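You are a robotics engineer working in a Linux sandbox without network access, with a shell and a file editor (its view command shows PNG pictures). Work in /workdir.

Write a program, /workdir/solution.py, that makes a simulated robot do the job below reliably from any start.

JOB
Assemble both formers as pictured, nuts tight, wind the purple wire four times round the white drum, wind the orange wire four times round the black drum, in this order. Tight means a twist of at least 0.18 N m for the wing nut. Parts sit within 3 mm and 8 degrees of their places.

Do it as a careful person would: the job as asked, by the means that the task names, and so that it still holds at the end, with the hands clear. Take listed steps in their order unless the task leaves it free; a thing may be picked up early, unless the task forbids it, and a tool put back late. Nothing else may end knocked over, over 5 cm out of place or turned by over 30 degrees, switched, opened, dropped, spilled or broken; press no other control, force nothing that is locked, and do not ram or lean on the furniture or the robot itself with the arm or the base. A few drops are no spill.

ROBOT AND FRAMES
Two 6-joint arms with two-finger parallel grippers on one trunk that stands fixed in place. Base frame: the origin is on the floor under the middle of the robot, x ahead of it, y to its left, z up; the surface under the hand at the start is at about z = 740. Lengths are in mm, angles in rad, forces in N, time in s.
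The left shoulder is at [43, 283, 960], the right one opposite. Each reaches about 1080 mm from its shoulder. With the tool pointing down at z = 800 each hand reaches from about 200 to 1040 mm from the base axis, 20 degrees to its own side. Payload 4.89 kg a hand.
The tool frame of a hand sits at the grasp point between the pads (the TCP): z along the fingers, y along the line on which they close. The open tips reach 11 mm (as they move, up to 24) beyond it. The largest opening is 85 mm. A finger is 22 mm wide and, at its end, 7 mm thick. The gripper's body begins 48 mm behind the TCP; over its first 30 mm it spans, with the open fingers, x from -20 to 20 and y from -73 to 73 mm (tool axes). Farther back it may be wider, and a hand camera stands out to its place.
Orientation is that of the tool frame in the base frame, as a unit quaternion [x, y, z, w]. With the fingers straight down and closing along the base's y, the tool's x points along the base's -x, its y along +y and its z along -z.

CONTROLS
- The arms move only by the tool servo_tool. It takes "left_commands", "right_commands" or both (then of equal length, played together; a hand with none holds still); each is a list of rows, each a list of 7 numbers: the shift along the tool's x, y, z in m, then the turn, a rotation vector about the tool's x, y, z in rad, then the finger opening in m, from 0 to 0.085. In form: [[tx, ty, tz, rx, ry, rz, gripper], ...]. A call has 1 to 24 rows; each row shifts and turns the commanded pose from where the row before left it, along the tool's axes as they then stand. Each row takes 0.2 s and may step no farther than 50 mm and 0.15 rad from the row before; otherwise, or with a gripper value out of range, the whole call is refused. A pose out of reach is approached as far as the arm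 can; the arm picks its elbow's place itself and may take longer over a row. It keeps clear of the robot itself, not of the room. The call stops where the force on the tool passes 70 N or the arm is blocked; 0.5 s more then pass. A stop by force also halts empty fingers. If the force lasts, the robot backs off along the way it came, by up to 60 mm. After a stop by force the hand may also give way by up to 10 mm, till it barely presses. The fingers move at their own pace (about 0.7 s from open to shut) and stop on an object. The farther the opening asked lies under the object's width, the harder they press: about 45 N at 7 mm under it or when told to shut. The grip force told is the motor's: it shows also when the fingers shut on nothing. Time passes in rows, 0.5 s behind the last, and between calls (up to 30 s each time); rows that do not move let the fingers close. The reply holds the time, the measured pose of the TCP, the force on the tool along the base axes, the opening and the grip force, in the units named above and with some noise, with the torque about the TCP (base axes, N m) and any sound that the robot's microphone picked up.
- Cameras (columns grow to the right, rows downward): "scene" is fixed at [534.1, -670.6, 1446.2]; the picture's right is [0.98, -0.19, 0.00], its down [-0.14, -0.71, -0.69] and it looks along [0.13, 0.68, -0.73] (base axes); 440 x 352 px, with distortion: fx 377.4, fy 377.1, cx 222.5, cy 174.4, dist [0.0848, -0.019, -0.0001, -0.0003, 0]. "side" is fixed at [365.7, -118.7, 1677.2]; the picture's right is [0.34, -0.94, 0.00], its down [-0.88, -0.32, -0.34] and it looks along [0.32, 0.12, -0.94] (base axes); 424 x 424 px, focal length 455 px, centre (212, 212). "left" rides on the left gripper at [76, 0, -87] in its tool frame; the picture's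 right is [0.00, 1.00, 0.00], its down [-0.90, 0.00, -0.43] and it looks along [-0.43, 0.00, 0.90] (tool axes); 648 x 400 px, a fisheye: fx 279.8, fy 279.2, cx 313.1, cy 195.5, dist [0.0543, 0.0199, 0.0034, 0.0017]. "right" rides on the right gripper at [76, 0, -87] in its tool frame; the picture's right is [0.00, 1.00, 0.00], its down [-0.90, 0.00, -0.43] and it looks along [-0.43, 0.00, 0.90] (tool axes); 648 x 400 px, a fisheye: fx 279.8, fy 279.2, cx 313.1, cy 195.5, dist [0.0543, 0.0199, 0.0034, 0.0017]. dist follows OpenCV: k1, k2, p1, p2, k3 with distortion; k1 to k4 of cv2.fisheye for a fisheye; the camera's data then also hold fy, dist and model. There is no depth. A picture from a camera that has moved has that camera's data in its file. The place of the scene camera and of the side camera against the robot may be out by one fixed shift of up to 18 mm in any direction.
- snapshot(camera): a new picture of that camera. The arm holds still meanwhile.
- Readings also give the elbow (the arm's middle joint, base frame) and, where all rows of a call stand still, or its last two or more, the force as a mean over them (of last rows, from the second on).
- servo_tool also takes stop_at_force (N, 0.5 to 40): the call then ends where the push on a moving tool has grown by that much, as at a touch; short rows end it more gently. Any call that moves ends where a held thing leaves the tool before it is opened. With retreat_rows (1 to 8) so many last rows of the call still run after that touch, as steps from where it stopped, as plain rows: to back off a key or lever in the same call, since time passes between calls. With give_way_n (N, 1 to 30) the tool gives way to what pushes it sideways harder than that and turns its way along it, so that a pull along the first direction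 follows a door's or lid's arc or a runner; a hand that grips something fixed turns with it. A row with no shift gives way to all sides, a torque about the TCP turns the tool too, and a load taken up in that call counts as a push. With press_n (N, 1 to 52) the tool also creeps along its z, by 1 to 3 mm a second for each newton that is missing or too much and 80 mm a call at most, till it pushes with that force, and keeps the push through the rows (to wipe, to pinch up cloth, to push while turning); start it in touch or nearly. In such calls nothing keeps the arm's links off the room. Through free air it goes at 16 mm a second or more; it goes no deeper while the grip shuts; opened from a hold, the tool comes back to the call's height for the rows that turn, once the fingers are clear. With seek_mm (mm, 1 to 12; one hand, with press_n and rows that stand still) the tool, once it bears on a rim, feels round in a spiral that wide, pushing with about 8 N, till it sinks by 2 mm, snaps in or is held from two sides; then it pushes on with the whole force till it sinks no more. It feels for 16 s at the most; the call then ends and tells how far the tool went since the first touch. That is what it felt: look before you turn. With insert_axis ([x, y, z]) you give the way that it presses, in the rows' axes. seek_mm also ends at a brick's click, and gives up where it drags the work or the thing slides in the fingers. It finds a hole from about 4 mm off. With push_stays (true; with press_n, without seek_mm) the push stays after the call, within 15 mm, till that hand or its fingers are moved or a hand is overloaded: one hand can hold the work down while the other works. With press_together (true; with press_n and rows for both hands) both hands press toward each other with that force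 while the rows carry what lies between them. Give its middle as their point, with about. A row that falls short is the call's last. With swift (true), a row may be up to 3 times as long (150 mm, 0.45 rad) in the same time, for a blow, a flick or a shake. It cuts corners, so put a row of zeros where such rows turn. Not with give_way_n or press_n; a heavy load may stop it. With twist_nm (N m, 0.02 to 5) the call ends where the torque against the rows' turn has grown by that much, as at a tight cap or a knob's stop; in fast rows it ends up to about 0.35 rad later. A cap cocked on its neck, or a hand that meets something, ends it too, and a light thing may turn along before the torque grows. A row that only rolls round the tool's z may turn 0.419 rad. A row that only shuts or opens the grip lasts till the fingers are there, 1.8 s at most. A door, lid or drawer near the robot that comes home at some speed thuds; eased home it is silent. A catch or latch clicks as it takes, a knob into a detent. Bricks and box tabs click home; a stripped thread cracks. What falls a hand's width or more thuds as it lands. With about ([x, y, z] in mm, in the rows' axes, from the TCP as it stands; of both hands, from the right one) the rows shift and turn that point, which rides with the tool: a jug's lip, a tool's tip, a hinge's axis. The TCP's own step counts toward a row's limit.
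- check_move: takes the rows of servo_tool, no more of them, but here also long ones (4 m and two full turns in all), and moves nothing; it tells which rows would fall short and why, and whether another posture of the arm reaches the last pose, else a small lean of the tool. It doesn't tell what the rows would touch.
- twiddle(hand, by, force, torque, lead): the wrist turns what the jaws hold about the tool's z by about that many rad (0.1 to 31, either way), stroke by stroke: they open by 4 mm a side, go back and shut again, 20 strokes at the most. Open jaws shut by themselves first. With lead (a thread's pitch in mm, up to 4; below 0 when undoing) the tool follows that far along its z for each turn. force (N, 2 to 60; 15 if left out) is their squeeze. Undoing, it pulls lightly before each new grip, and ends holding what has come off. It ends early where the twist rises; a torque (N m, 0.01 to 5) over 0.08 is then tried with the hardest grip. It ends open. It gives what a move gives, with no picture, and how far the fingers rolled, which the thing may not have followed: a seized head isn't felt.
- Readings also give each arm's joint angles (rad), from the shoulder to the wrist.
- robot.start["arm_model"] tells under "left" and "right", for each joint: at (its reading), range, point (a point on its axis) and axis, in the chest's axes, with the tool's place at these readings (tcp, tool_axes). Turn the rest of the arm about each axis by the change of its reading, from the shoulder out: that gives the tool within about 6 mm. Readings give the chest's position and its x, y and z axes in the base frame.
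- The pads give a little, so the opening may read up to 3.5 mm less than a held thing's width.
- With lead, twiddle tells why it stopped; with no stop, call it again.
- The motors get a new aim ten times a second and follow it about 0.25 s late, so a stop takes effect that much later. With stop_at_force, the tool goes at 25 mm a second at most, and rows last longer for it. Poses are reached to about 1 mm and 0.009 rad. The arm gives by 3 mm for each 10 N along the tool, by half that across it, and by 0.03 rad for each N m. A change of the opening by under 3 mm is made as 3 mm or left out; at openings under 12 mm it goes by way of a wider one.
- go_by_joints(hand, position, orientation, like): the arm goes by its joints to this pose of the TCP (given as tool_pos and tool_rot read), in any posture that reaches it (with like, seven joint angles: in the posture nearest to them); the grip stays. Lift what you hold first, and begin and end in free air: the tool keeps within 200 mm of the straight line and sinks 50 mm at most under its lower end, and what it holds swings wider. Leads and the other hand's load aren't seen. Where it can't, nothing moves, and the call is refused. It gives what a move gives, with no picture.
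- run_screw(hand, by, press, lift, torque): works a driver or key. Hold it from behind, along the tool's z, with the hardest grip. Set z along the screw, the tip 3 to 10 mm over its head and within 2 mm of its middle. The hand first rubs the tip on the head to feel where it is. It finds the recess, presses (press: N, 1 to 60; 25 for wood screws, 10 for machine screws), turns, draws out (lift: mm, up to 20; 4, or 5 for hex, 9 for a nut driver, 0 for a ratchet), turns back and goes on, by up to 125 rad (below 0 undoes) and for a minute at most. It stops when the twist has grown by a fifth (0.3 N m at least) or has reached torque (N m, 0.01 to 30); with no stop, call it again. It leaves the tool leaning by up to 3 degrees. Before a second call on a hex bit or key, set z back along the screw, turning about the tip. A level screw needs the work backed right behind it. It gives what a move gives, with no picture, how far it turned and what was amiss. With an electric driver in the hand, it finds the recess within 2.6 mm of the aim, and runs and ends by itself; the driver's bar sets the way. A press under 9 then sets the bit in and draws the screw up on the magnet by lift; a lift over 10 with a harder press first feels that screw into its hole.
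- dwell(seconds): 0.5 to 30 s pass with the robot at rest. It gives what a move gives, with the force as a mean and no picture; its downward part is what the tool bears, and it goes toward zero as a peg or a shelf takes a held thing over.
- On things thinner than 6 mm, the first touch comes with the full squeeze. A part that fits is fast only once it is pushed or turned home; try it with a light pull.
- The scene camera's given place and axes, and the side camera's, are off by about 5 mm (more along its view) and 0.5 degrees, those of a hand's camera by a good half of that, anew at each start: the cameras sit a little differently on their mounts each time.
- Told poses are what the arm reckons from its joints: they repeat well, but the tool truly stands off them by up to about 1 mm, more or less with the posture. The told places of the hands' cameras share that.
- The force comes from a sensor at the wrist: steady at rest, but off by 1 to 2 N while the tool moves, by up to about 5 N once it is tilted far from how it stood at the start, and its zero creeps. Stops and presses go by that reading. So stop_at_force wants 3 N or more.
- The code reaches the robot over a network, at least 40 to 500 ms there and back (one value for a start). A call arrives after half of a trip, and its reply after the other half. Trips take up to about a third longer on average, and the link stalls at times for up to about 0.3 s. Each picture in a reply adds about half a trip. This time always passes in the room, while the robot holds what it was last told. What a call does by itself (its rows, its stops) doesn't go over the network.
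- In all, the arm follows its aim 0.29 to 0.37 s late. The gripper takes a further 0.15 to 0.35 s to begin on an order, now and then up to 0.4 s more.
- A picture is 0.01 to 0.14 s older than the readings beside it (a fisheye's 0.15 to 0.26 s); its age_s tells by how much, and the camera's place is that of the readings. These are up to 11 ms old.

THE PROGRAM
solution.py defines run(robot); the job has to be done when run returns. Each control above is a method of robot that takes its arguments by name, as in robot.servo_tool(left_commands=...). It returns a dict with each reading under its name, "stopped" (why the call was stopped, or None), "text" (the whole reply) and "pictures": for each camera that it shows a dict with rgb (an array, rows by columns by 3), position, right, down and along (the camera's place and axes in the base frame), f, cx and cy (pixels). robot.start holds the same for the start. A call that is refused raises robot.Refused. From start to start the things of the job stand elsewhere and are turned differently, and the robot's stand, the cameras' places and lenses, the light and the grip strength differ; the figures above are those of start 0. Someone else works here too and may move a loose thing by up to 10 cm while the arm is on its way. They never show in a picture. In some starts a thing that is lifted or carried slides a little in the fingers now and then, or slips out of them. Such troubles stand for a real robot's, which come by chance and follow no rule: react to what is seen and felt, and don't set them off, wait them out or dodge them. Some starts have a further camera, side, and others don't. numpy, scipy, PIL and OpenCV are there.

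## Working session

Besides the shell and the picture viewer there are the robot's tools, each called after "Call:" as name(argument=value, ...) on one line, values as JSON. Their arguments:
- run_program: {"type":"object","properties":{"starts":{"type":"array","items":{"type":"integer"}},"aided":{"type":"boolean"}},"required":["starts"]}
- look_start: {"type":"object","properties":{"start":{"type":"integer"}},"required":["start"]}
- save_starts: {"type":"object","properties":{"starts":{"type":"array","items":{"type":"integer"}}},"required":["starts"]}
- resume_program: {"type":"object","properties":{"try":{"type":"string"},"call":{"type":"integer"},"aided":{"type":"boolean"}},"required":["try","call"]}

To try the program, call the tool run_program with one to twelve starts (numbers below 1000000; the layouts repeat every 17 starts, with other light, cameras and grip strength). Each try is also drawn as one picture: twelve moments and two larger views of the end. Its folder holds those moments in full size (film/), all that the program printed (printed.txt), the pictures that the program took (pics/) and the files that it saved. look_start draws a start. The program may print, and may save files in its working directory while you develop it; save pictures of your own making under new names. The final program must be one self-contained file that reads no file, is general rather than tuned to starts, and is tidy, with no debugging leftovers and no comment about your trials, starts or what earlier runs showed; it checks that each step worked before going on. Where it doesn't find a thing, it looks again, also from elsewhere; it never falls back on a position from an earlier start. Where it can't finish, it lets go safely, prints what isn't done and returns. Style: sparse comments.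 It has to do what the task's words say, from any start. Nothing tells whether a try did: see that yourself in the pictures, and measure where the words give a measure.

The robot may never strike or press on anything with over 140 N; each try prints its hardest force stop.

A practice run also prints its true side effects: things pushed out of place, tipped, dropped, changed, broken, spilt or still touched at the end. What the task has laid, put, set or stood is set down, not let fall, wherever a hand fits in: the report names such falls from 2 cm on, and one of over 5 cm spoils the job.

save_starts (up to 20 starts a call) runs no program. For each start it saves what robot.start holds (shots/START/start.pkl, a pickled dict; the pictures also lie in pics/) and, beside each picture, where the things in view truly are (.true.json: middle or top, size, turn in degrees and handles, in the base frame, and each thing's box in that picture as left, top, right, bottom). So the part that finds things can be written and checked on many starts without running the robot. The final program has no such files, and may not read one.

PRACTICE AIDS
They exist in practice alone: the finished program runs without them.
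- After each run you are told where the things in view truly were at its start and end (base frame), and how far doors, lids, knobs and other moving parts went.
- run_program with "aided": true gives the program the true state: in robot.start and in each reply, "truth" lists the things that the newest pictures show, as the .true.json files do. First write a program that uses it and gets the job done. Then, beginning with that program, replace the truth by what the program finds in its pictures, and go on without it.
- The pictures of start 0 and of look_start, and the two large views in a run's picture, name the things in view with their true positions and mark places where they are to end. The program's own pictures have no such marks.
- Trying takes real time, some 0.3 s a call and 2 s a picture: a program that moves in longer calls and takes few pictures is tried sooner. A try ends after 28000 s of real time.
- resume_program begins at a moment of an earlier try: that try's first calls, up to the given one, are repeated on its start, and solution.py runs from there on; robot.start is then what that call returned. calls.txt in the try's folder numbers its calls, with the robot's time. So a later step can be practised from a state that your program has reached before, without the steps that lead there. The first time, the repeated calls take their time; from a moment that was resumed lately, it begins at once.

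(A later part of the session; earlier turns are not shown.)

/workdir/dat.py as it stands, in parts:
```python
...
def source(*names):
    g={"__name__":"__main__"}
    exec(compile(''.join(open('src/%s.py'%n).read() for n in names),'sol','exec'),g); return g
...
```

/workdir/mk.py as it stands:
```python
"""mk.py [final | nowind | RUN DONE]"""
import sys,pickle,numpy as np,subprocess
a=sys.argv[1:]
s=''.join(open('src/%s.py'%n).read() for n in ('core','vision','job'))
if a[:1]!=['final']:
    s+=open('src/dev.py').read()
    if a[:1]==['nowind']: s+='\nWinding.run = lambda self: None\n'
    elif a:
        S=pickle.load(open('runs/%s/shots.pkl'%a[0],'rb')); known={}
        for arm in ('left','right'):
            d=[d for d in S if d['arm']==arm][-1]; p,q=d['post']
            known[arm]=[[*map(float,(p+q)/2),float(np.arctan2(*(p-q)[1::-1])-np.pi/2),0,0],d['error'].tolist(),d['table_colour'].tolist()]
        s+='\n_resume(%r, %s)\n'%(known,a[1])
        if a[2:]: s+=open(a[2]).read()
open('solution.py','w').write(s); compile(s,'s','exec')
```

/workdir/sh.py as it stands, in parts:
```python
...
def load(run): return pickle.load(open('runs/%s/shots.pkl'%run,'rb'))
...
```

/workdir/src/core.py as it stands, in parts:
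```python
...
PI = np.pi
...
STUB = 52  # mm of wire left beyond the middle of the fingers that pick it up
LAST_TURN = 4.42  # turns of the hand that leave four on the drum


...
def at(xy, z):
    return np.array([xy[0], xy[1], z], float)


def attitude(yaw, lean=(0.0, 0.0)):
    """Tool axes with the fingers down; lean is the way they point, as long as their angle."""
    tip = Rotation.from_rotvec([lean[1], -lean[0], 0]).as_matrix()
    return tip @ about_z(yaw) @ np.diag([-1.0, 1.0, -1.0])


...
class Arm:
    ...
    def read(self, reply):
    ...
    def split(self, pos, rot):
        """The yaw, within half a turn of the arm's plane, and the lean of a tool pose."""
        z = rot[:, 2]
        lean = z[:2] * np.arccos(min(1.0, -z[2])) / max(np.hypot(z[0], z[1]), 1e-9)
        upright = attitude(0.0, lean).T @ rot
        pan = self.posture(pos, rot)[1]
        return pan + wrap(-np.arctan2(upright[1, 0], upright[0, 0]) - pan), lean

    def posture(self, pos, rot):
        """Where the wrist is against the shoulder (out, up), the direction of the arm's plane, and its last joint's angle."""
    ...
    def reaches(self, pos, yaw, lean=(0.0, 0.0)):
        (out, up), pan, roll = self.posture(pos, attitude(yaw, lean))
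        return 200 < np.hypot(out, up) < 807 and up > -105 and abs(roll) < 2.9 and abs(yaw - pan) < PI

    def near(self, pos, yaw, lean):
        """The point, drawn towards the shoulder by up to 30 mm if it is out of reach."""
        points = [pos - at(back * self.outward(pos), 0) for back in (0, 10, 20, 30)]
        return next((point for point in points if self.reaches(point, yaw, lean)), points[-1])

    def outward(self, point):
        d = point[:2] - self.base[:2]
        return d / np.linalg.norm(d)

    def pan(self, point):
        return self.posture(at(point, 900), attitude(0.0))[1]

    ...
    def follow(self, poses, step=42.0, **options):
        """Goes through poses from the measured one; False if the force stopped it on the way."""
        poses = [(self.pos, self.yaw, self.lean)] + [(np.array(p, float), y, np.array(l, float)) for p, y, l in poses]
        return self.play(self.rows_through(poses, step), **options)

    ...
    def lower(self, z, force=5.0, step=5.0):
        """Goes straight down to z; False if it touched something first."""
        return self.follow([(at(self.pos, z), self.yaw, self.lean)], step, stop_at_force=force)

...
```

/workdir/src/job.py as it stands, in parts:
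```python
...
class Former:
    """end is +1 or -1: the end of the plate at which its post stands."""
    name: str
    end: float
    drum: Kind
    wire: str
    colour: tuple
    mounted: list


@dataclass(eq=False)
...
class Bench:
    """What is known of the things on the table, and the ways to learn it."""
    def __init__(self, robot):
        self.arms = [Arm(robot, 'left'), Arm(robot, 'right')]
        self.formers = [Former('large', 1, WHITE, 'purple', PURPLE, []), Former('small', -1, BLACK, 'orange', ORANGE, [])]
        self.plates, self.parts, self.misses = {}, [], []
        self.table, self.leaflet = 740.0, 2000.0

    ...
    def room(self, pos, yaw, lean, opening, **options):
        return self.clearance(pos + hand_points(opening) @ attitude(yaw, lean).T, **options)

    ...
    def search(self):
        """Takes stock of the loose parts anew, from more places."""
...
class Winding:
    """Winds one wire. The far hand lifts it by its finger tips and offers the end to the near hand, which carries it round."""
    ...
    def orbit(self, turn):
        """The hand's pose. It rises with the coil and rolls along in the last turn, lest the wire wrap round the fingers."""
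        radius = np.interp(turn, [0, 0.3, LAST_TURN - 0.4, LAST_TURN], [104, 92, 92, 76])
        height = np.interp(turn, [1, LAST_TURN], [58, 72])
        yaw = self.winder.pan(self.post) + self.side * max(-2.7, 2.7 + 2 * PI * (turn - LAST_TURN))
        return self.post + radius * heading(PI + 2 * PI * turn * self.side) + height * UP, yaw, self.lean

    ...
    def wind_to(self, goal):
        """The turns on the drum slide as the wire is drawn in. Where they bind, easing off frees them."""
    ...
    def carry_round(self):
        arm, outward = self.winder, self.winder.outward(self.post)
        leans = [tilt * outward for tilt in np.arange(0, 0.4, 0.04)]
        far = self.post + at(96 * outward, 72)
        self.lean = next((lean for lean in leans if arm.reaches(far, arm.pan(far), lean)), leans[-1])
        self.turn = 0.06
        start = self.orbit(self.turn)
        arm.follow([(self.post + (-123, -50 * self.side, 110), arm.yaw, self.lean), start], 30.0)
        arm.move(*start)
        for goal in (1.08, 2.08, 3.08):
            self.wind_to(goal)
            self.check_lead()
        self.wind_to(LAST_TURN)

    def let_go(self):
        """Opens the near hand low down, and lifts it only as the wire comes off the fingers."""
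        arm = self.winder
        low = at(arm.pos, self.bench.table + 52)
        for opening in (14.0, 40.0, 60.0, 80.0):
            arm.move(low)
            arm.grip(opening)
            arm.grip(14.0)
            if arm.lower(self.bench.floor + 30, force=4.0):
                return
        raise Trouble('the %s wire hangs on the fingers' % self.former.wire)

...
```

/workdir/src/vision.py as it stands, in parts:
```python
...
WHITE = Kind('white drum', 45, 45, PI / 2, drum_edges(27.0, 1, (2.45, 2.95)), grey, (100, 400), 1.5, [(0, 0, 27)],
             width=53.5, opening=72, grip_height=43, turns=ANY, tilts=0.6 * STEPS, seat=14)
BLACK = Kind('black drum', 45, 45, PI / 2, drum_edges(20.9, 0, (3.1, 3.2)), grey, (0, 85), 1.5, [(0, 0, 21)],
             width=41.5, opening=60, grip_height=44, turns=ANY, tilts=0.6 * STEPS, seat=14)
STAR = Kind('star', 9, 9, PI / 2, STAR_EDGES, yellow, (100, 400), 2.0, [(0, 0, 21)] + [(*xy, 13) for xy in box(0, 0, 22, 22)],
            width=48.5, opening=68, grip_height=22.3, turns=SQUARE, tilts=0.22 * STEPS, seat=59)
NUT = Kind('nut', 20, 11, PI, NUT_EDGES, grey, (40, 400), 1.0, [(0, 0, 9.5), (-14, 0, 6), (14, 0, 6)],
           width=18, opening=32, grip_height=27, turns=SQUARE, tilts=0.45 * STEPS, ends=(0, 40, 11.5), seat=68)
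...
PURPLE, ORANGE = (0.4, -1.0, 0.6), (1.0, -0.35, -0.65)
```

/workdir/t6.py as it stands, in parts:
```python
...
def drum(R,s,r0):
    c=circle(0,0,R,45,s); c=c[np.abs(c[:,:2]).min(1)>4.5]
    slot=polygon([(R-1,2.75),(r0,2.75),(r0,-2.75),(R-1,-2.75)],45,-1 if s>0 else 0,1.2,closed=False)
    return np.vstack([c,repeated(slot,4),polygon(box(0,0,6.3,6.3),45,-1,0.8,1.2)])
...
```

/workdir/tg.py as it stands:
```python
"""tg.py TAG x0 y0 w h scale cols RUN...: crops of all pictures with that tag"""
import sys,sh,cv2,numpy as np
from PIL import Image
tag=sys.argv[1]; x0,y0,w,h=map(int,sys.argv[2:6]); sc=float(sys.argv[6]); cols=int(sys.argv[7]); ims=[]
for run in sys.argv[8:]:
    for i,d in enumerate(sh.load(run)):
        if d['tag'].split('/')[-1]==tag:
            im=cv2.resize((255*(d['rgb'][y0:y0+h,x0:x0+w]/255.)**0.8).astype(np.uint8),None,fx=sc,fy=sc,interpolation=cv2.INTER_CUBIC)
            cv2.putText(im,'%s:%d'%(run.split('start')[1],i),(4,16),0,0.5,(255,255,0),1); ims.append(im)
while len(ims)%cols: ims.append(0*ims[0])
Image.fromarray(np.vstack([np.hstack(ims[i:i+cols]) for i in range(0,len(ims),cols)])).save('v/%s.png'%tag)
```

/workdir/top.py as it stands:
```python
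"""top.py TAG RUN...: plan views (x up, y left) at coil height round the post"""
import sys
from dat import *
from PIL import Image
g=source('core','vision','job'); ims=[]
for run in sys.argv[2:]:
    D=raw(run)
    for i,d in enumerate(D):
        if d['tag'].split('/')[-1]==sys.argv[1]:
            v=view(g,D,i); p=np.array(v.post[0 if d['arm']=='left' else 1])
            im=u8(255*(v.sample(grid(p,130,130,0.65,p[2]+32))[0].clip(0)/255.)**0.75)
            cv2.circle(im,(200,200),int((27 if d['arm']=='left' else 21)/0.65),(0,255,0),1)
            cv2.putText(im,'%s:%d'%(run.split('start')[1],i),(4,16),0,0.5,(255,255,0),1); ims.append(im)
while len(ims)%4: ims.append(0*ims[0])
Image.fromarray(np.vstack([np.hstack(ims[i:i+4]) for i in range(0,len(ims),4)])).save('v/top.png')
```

View /workdir/v/check_coil.png

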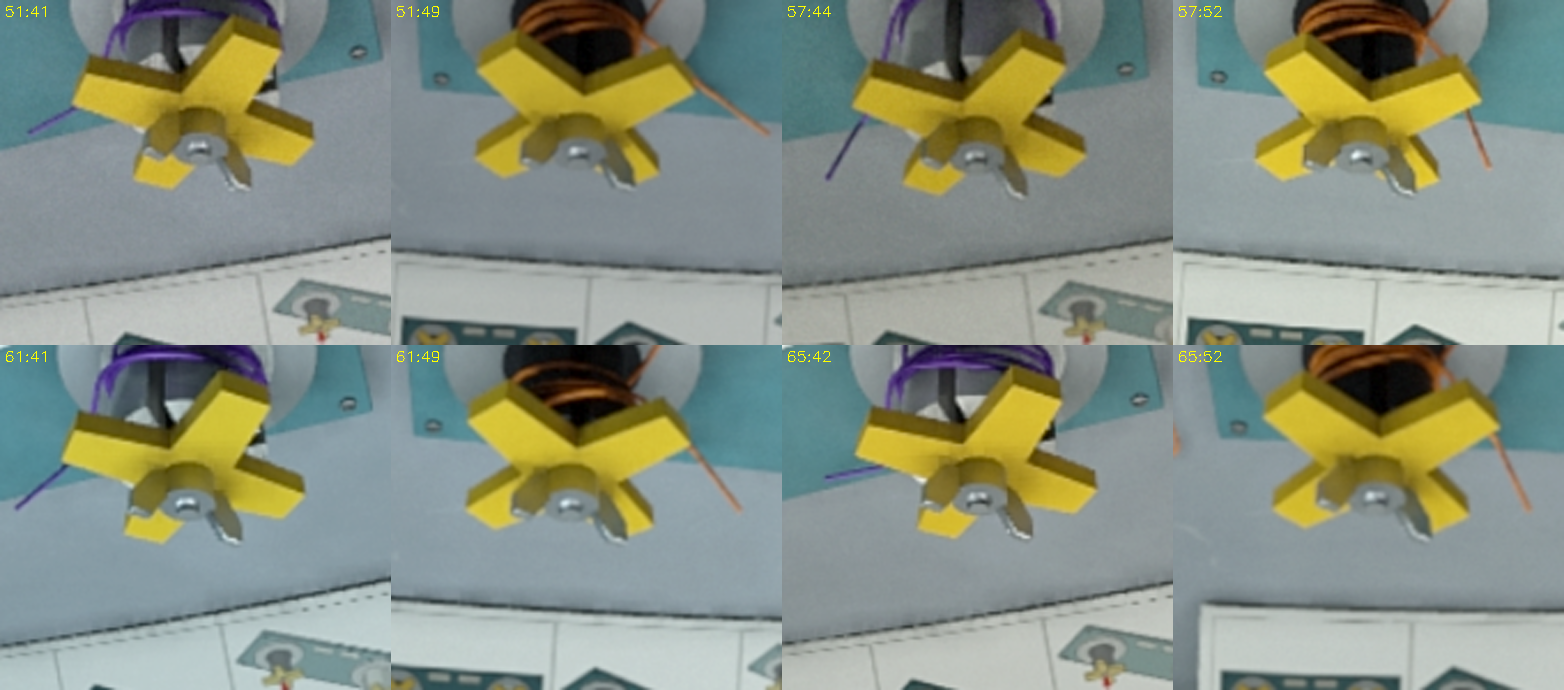

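```bash
cd /workdir && python - <<'E'
s=open('src/job.py').read()
def rep(a,b,n=1):
    global s
    assert s.count(a)==n,(s.count(a),a)
    s=s.replace(a,b)
rep('''    """end is +1 or -1: the end of the plate at which its post stands."""
''','''    """Its post stands at the plate's +y or -y end. The hand has to go round by turns to leave four on its drum."""
''')
rep("""    colour: tuple
    mounted: list
""","""    colour: tuple
    turns: float
    mounted: list
""")
rep("""        self.formers = [Former('large', 1, WHITE, 'purple', PURPLE, []), Former('small', -1, BLACK, 'orange', ORANGE, [])]
""","""        self.formers = [Former('large', 1, WHITE, 'purple', PURPLE, 4.44, []),
                        Former('small', -1, BLACK, 'orange', ORANGE, 4.54, [])]
""")
rep("""        radius = np.interp(turn, [0, 0.3, LAST_TURN - 0.4, LAST_TURN], [104, 92, 92, 76])
        height = np.interp(turn, [1, LAST_TURN], [58, 72])
        yaw = self.winder.pan(self.post) + self.side * max(-2.7, 2.7 + 2 * PI * (turn - LAST_TURN))
""","""        last = self.former.turns
        radius = np.interp(turn, [0, 0.3, last - 0.4, last], [104, 92, 92, 80])
        height = np.interp(turn, [1, last], [58, 72])
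        yaw = self.winder.pan(self.post) + self.side * max(-2.7, 2.7 + 2 * PI * (turn - last))
""")
rep("self.wind_to(LAST_TURN)","self.wind_to(self.former.turns)")
open('src/job.py','w').write(s)
s=open('src/core.py').read()
rep("LAST_TURN = 4.42  # turns of the hand that leave four on the drum\n","")
open('src/core.py','w').write(s)
E
cat > t40.py <<'E'
from dat import *
import pickle,glob
g=source('core','vision','job'); globals().update({k:v for k,v in (g.items() if isinstance(g,dict) else vars(g).items()) if not k.startswith('__')})
class R: start=pickle.load(open(sorted(glob.glob('shots/*/start.pkl'))[0],'rb'))
for x,y in ((703,-75),(803,25),(703,-25),(803,-75),(803,-25),(753,-125),(703,75),(803,-125),(753,25)):
    b=Bench(R); b.plates={a:np.array([x,y,740,0,0,0.]) for a in b.arms}; b.leaflet=x+225
    for f in b.formers: f.mounted+= [f.drum,STAR,NUT]
    out=[]
    for f in b.formers:
        w=Winding(b,f); arm=w.winder; outward=arm.outward(w.post)
        leans=[t*outward for t in np.arange(0,0.4,0.04)]; far=w.post+at(96*outward,72)
        w.lean=next((l for l in leans if arm.reaches(far,arm.pan(far),l)),leans[-1])
        p,yaw,lean=w.orbit(f.turns); low=at(p,792)
        P=[w.orbit(t) for t in np.arange(0.06,f.turns,0.02)]
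        out.append('lean %.2f room %s orbit room %.1f reach low %s %.0f top %s all %s'%(np.linalg.norm(lean),[round(b.room(low,yaw,lean,o)) for o in (0,14,40,60,80)],min(b.room(*q,0) for q in P),arm.reaches(low,yaw,lean),np.hypot(*arm.posture(low,attitude(yaw,lean))[0]),np.hypot(*arm.posture(at(p,920),attitude(yaw,lean))[0]).round(),all(arm.reaches(*q) for q in P)))
    print(x,y,' | '.join(out))
E
python t40.py
```

```text
703 -75 lean 0.00 room [10, 10, 11, 10, 13] orbit room 14.1 reach low True 721 top 745.0 all True | lean 0.00 room [2, 2, -1, 1, -1] orbit room 14.1 reach low True 644 top 671.0 all True
803 25 lean 0.00 room [15, 16, 14, 15, 17] orbit room 14.1 reach low True 769 top 792.0 all True | lean 0.00 room [2, 2, -2, -3, -6] orbit room 14.0 reach low True 772 top 795.0 all True
703 -25 lean 0.00 room [12, 12, 12, 12, 14] orbit room 14.1 reach low True 697 top 722.0 all True | lean 0.00 room [2, 2, -2, -2, -4] orbit room 14.1 reach low True 660 top 686.0 all True
803 -75 lean 0.12 room [8, 10, 9, 9, 10] orbit room 8.3 reach low True 780 top 801.0 all True | lean 0.00 room [3, 2, -1, 1, 0] orbit room 14.1 reach low True 741 top 765.0 all True
803 -25 lean 0.00 room [13, 14, 13, 13, 15] orbit room 14.1 reach low True 788 top 810.0 all True | lean 0.00 room [2, 2, -2, -1, -3] orbit room 14.1 reach low True 755 top 778.0 all True
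753 -125 lean 0.04 room [7, 8, 9, 8, 10] orbit room 12.2 reach low True 780 top 802.0 all True | lean 0.00 room [3, 2, 1, 1, 4] orbit room 14.1 reach low True 681 top 706.0 all True
703 75 lean 0.00 room [16, 16, 15, 16, 19] orbit room 14.1 reach low True 657 top 683.0 all True | lean 0.00 room [2, 2, -2, -7, -10] orbit room 13.8 reach low True 700 top 725.0 all True
803 -125 lean 0.20 room [5, 6, 6, 6, 7] orbit room 4.4 reach low True 785 top 804.0 all True | lean 0.00 room [3, 2, 1, 1, 4] orbit room 14.1 reach low True 730 top 754.0 all True
753 25 lean 0.00 room [14, 15, 14, 14, 17] orbit room 14.1 reach low True 722 top 746.0 all True | lean 0.00 room [2, 2, -2, -4, -7] orbit room 13.9 reach low True 725 top 749.0 all True
```

```bash
cd /workdir && python - <<'E'
s=open('src/job.py').read()
def rep(a,b,n=1):
    global s
    assert s.count(a)==n,(s.count(a),a)
    s=s.replace(a,b)
rep("[104, 92, 92, 80]","[104, 92, 92, 84]")
rep("""        low = at(arm.pos, self.bench.table + 52)
""","""        low = at(arm.pos, self.bench.table + 52)
        high = arm.near(at(low, self.bench.floor + 30), arm.yaw, arm.lean)
""")
rep("""            if arm.lower(self.bench.floor + 30, force=4.0):
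""","""            if arm.follow([(high, arm.yaw, arm.lean)], 5.0, stop_at_force=4.0):
""")
open('src/job.py','w').write(s)
E
python t40.py | cut -c1-200; python mk.py
```

```text
703 -75 lean 0.00 room [13, 13, 15, 13, 14] orbit room 14.1 reach low True 725 top 749.0 all True | lean 0.00 room [6, 2, 2, 1, 2] orbit room 14.1 reach low True 648 top 674.0 all True
803 25 lean 0.00 room [18, 19, 18, 18, 20] orbit room 14.1 reach low True 773 top 796.0 all True | lean 0.00 room [6, 2, 0, 1, -3] orbit room 14.1 reach low True 775 top 798.0 all True
703 -25 lean 0.00 room [15, 16, 16, 15, 16] orbit room 14.1 reach low True 701 top 726.0 all True | lean 0.00 room [6, 2, 1, 1, -1] orbit room 14.1 reach low True 663 top 690.0 all True
803 -75 lean 0.12 room [12, 13, 13, 11, 12] orbit room 8.3 reach low True 784 top 804.0 all True | lean 0.00 room [7, 2, 3, 1, 3] orbit room 14.1 reach low True 745 top 768.0 all True
803 -25 lean 0.00 room [17, 17, 17, 16, 18] orbit room 14.1 reach low True 792 top 814.0 all True | lean 0.00 room [6, 2, 1, 1, 0] orbit room 14.1 reach low True 759 top 782.0 all True
753 -125 lean 0.04 room [11, 11, 13, 12, 12] orbit room 12.2 reach low True 784 top 806.0 all True | lean 0.00 room [7, 3, 4, 1, 7] orbit room 14.1 reach low True 684 top 709.0 all True
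703 75 lean 0.00 room [20, 19, 19, 20, 22] orbit room 14.1 reach low True 661 top 687.0 all True | lean 0.00 room [6, 2, -1, -4, -7] orbit room 14.1 reach low True 703 top 728.0 all True
803 -125 lean 0.20 room [9, 9, 10, 8, 8] orbit room 4.4 reach low True 789 top 808.0 all True | lean 0.00 room [7, 3, 4, 1, 7] orbit room 14.1 reach low True 734 top 757.0 all True
753 25 lean 0.00 room [18, 19, 18, 18, 20] orbit room 14.1 reach low True 726 top 750.0 all True | lean 0.00 room [6, 2, 0, 0, -4] orbit room 14.1 reach low True 729 top 752.0 all True
```

Call:
run_program(starts=[70,81,89,92])

```text
start 70: the program ran to its end; ended at 1147 s after 551 calls; force stops 0; side effects: none; picture: runs/044_start70/film.png
truly, at the start (base frame, mm): white drum middle [690.0, 75.0, 762.0], turned 57.0 degrees; keeper star middle [903.0, 125.0, 744.0], turned 157.0 degrees; black drum middle [952.0, 337.0, 762.0], turned 32.0 degrees; keeper star middle [959.0, -231.0, 744.0], turned 80.0 degrees; wing nut middle [722.0, -61.0, 750.0], turned 60.0 degrees; wing nut middle [651.0, -62.0, 750.0], turned 25.0 degrees; purple wire middle [759.0, 335.0, 741.0]; orange wire middle [762.0, -283.0, 741.0]
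truly, at the end (base frame, mm): white drum middle [803.0, 134.0, 776.0], turned 90.0 degrees; keeper star middle [803.0, 134.0, 803.0], turned -180.0 degrees; black drum middle [803.0, -85.0, 776.0], turned 1.0 degrees; keeper star middle [803.0, -85.0, 803.0], turned 90.0 degrees; wing nut middle [803.0, 135.0, 818.0], turned -140.0 degrees; wing nut middle [803.0, -85.0, 818.0], turned 71.0 degrees; purple wire middle [822.0, 192.0, 759.0]; orange wire middle [828.0, -153.0, 762.0]
Trying again: the white drum was not gripped well
ended at 1147 s

start 81: the program ran to its end; ended at 1101 s after 510 calls; force stops 0; side effects: none; picture: runs/044_start81/film.png
truly, at the start (base frame, mm): white drum middle [834.0, 26.0, 762.0], turned 110.0 degrees; keeper star middle [844.0, 284.0, 744.0], turned 44.0 degrees; black drum middle [817.0, 144.0, 762.0], turned 110.0 degrees; keeper star middle [821.0, -89.0, 744.0], turned -165.0 degrees; wing nut middle [587.0, 12.0, 750.0], turned 110.0 degrees; wing nut middle [625.0, 174.0, 750.0], turned -131.0 degrees; purple wire middle [659.0, 385.0, 741.0]; orange wire middle [662.0, -233.0, 741.0]
truly, at the end (base frame, mm): white drum middle [703.0, 185.0, 776.0], turned 90.0 degrees; keeper star middle [703.0, 185.0, 803.0], turned 0.0 degrees; black drum middle [703.0, -35.0, 776.0], turned 90.0 degrees; keeper star middle [703.0, -35.0, 803.0], turned -180.0 degrees; wing nut middle [703.0, 185.0, 818.0], turned -142.0 degrees; wing nut middle [703.0, -35.0, 818.0], turned -111.0 degrees; purple wire middle [715.0, 248.0, 758.0]; orange wire middle [728.0, -104.0, 762.0]
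ended at 1101 s

start 89: the program ran to its end; ended at 1182 s after 532 calls; force stops 0; side effects: none; picture: runs/044_start89/film.png
truly, at the start (base frame, mm): white drum middle [891.0, -148.0, 762.0], turned -178.0 degrees; keeper star middle [932.0, 183.0, 744.0], turned -177.0 degrees; black drum middle [904.0, -6.0, 762.0], turned -91.0 degrees; keeper star middle [932.0, -249.0, 744.0], turned 174.0 degrees; wing nut middle [727.0, 31.0, 750.0], turned 117.0 degrees; wing nut middle [665.0, -51.0, 750.0], turned -25.0 degrees; purple wire middle [759.0, 235.0, 741.0]; orange wire middle [762.0, -383.0, 741.0]
truly, at the end (base frame, mm): white drum middle [803.0, 34.0, 776.0], turned -180.0 degrees; keeper star middle [803.0, 35.0, 803.0], turned 180.0 degrees; black drum middle [803.0, -185.0, 776.0], turned -90.0 degrees; keeper star middle [803.0, -185.0, 803.0], turned -180.0 degrees; wing nut middle [803.0, 35.0, 818.0], turned -138.0 degrees; wing nut middle [803.0, -185.0, 818.0], turned 75.0 degrees; purple wire middle [823.0, 96.0, 754.0]; orange wire middle [822.0, -255.0, 756.0]
Trying again: what the right hand held slipped out
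ended at 1182 s

start 92: the program ran to its end; ended at 1375 s after 718 calls; force stops 0; side effects: none; picture: runs/044_start92/film.png
truly, at the start (base frame, mm): white drum middle [920.0, -221.0, 762.0], turned 105.0 degrees; keeper star middle [870.0, -6.0, 744.0], turned -49.0 degrees; black drum middle [839.0, -133.0, 762.0], turned -152.0 degrees; keeper star middle [891.0, -334.0, 744.0], turned 172.0 degrees; wing nut middle [677.0, -211.0, 750.0], turned -27.0 degrees; wing nut middle [644.0, -153.0, 750.0], turned 150.0 degrees; purple wire middle [709.0, 185.0, 741.0]; orange wire middle [712.0, -433.0, 741.0]
truly, at the end (base frame, mm): white drum middle [753.0, -15.0, 776.0], turned 90.0 degrees; keeper star middle [753.0, -15.0, 803.0], turned 0.0 degrees; black drum middle [753.0, -235.0, 776.0], turned 180.0 degrees; keeper star middle [753.0, -235.0, 803.0], turned 179.0 degrees; wing nut middle [753.0, -235.0, 818.0], turned -122.0 degrees; wing nut middle [753.0, -15.0, 818.0], turned 21.0 degrees; purple wire middle [760.0, 40.0, 762.0]; orange wire middle [777.0, -304.0, 762.0]
Trying again: the fingers met something on their way to the black drum
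Trying again: what the right hand held slipped out
Trying again: the nut was not found on the stud
Trying again: the nut was not found on the stud
Trying again: what the left hand held slipped out
ended at 1375 s
```

```bash
cd /workdir && python top.py top 044_start70 044_start81 044_start89 044_start92; cat > ws.py <<'E'
import re,sys,glob,numpy as np
for f in sorted(glob.glob('runs/%s*/log.txt'%sys.argv[1])):
    L=open(f).read().split('\n')
    on=False;out=[];lg=False
    for l in L:
        if '> carry_round' in l: on=True;F=[];back=0
        if on and '#' in l: F.append(np.linalg.norm(np.array(re.search(r'F \[([^\]]*)\]',l).group(1).split(),float))); z=l; back+=' servo6 ' in l
        if on and '> let_go' in l: on=False; lg=True; n=0; out.append('max %.1f last %.1f backs %d'%(max(F),F[-1],back))
        if lg and '#' in l: n+=1
        if lg and '> check_coil' in l: lg=False; out[-1]+=' release calls %d'%n
    print(f[5:-8],out)
E
python ws.py 044; grep -n -B12 -A3 "not gripped well" runs/044_start70/log.txt | head -24 | cut -c1-230
```

```text
044_start70 ['max 11.5 last 6.7 backs 0 release calls 13', 'max 5.6 last 2.1 backs 0 release calls 17']
044_start81 ['max 10.6 last 7.8 backs 0 release calls 5', 'max 19.4 last 1.8 backs 1 release calls 17']
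044_start89 ['max 9.5 last 6.8 backs 0 release calls 5', 'max 4.3 last 1.7 backs 0 release calls 5']
044_start92 ['max 11.7 last 5.4 backs 0 release calls 13', 'max 5.3 last 1.8 backs 0 release calls 17']
69- 103.6       > look_closely(left, white drum[688.97  75.39 739.17   0.99])
70- 104.8          #55 l dwell  -> [689.9  75.6 889.9] gap 85.3 F [ 0.  -0.1 -0.2] tz -0.02  
71- 104.8        picture 16
72- 104.8         > scan([view], [688.97  75.39 739.17   0.99   0.     0.  ], [135, 135], 0.62)
73- 104.8         < scan = [white drum[689.03  75.29 739.17   0.99]]
74- 104.8       < look_closely = True
75- 104.8       > best_grasp(white drum[689.03  75.29 739.17   0.99], large, [left])
76- 104.8       < best_grasp = G(left [689.03  75.29 782.17] yaw -0.58 lean [0. 0.] open 72 direct True)
77- 109.0          #57 l servo1  -> [689.2  75.7 888.7] gap 72.4 F [-0.2  0.4 -0.1] tz 0.00  
78- 114.1          #58 l servo19 {'stop_at_force': 5} -> [689.1  75.9 783.1] gap 72.4 F [0.5 0.4 0.2] tz 0.00  
79- 115.8          #59 l servo1  -> [689.1  75.9 782.2] gap 47.2 F [ 0.3  0.2 -0.4] tz 0.00  
80- 117.2          #60 l servo1  -> [689.1  75.9 782.2] gap 72.4 F [0.4 0.2 0. ] tz 0.01  
81: 117.2     ! take: Trouble('the white drum was not gripped well')
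82: 117.2   ! fetch: Trouble('the white drum was not gripped well')
83- 117.2   > recover(large)
84- 118.4          #61 l dwell  -> [689.1  75.9 782.2] gap 72.4 F [0.3 0.5 0. ] tz -0.01  
85- 120.4          #62 l servo5  -> [688.4  75.4 889.7] gap 72.4 F [ 0.2  0.  -0.9] tz -0.02  
```

View /workdir/v/top.png

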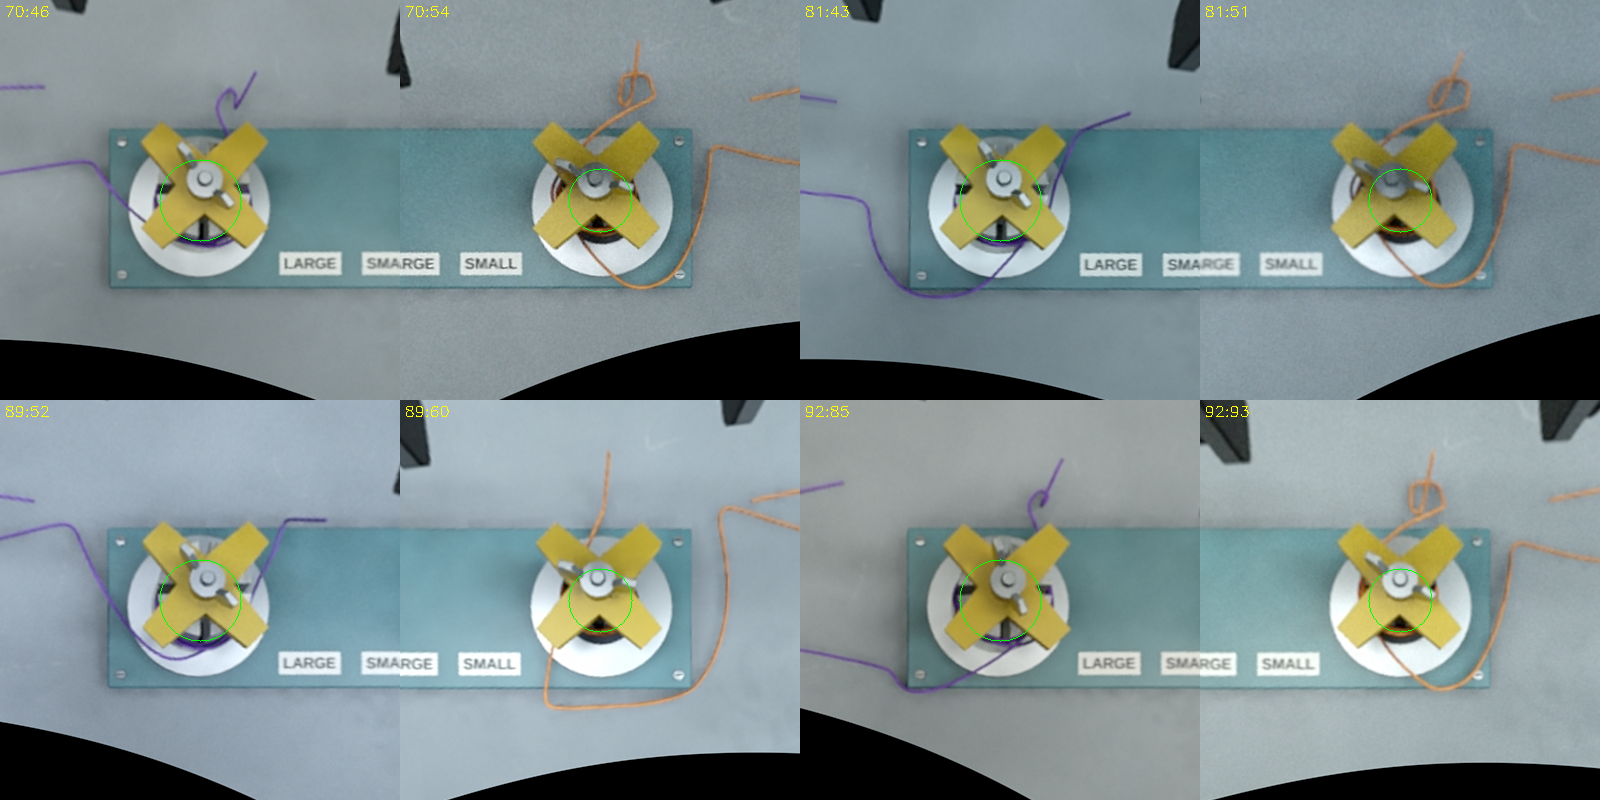

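```bash
cd /workdir && python tg.py check_lead 215 130 200 150 1.3 6 044_start70 044_start81 044_start89 044_start92 043_start51; python - <<'E'
import re,glob,numpy as np
for f in sorted(glob.glob('/workdir/runs/04[34]*/log.txt')):
    on=False
    for l in open(f):
        if '> carry_round' in l: on=True;F=[]
        if on and '#' in l and 'servo' in l: F.append(np.array(re.search(r'F \[([^\]]*)\]',l).group(1).split(),float))
        if on and '> let_go' in l:
            on=False; F=np.array(F); print(f[14:25],' '.join('%2.0f'%np.hypot(*x[:2]) for x in F[-40:]))
E
```

```text
043_start51  5  6  7  9  9  9  5  6  8  9 10 10  9  9  6  6  7  8  8  8  9  9  6  5  6  7  7  7  7  7  7  8  7  8  8  8  8  7  8  6
043_start51  7 10 10 11 19  1  1  2  2  3  3  3  3  1  2  1  1  2  3  3  3  3  3  2  2  1  2  2  2  1  2  2  2  2  3  3  2  2  2  1
043_start57  4  5  6  7  6  5  6  8  8 10 10 10  6  6  6  8  7  8  8  4  5  6  7  6  6  8  7  7  6  7  7  8  9  7  9  8  7  8  8  6
043_start57 24  1  2  2 12 17 23  1  1  3 10 20  1  3  4  4  3  3  2  2  1  1  1  1  1  3  3  3  3  4  4  4  3  3  2  2  1  1  2  0
043_start61  4  6  5  7  6  7  5  5  5  7  9 10 12 11 10  7  7  7  6  6  6  6  6  6  6  7  7  8  9 10  9  9  9  9  7  6  7  7  7  4
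043_start61  3  6  8  8 16 16 17 27  0  2  2  3  3  3  3  2  2  2  2  2  2  1  2  2  2  1  2  1  2  1  2  2  3  3  2  2  2  2  2  1
043_start65  4  5  6  7  5  5  6  6  6  7  8  9  9  9  8  7  7  7  6  7  6  7  7  7  7  7  7  8  8  8  8  9  5  7  9  7  8  8  8  5
043_start65  9 11 11 11 16 22  0  2  3  3  4  4  4  4  3  3  1  1  1  1  1  1  2  2  2  2  2  3  3  2  2  3  3  2  2  2  1  2  1  2
044_start70  4  5  6  7  7  7  5  5  7  8 10 11 10  8  7  6  7  9  8  9  8  9 10 10  9 11  8  7  8  8  8  8  8  7  8 11 11  9  8  7
044_start70  3  4  3  3  3  2  3  2  4  4  5  5  5  6  4  4  4  5  4  4  5  4  3  3  4  3  2  3  4  3  3  4  3  4  3  3  3  3  3  2
044_start81  4  6  5  6  6  9  6  6  8  9 10 11 10 10  8  6  6  6  5  7  8  7  7  6  6  8  7  8  8  8  6  8  7  7  7  7  9 10  8  8
044_start81 10 11 19  0  2  2  3  3  4  2  2  2  2  3  3  3  3  3  2  3  2  3  3  4  3  2  2  2  2  2  2  2  2  1  2  2  2  3  3  2
044_start89  4  4  6  7  7  8  8  8  8  8  9  8  6  7  6  5  6  6  6  6  7  8  7  6  6  6  5  6  5  5  6  6  8  8  9  9  7  7  7  7
044_start89  2  3  3  2  2  3  3  3  4  4  4  3  4  4  3  3  2  2  2  2  2  2  3  3  3  3  2  3  3  3  3  4  3  3  3  3  3  3  3  2
044_start92  5  5  6  7  7  7  7  5  6  8 10 11 12 11  7  6  9 10 10 10  7  8  9  8  9 11  8  8  8  8  8  9  9  8  9  9  8  7  6  5
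044_start92  2  3  2  2  2  3  3  4  5  5  5  5  4  3  3  3  2  3  3  4  5  4  5  5  5  4  5  4  3  3  4  3  2  2  2  2  2  3  4  2
```

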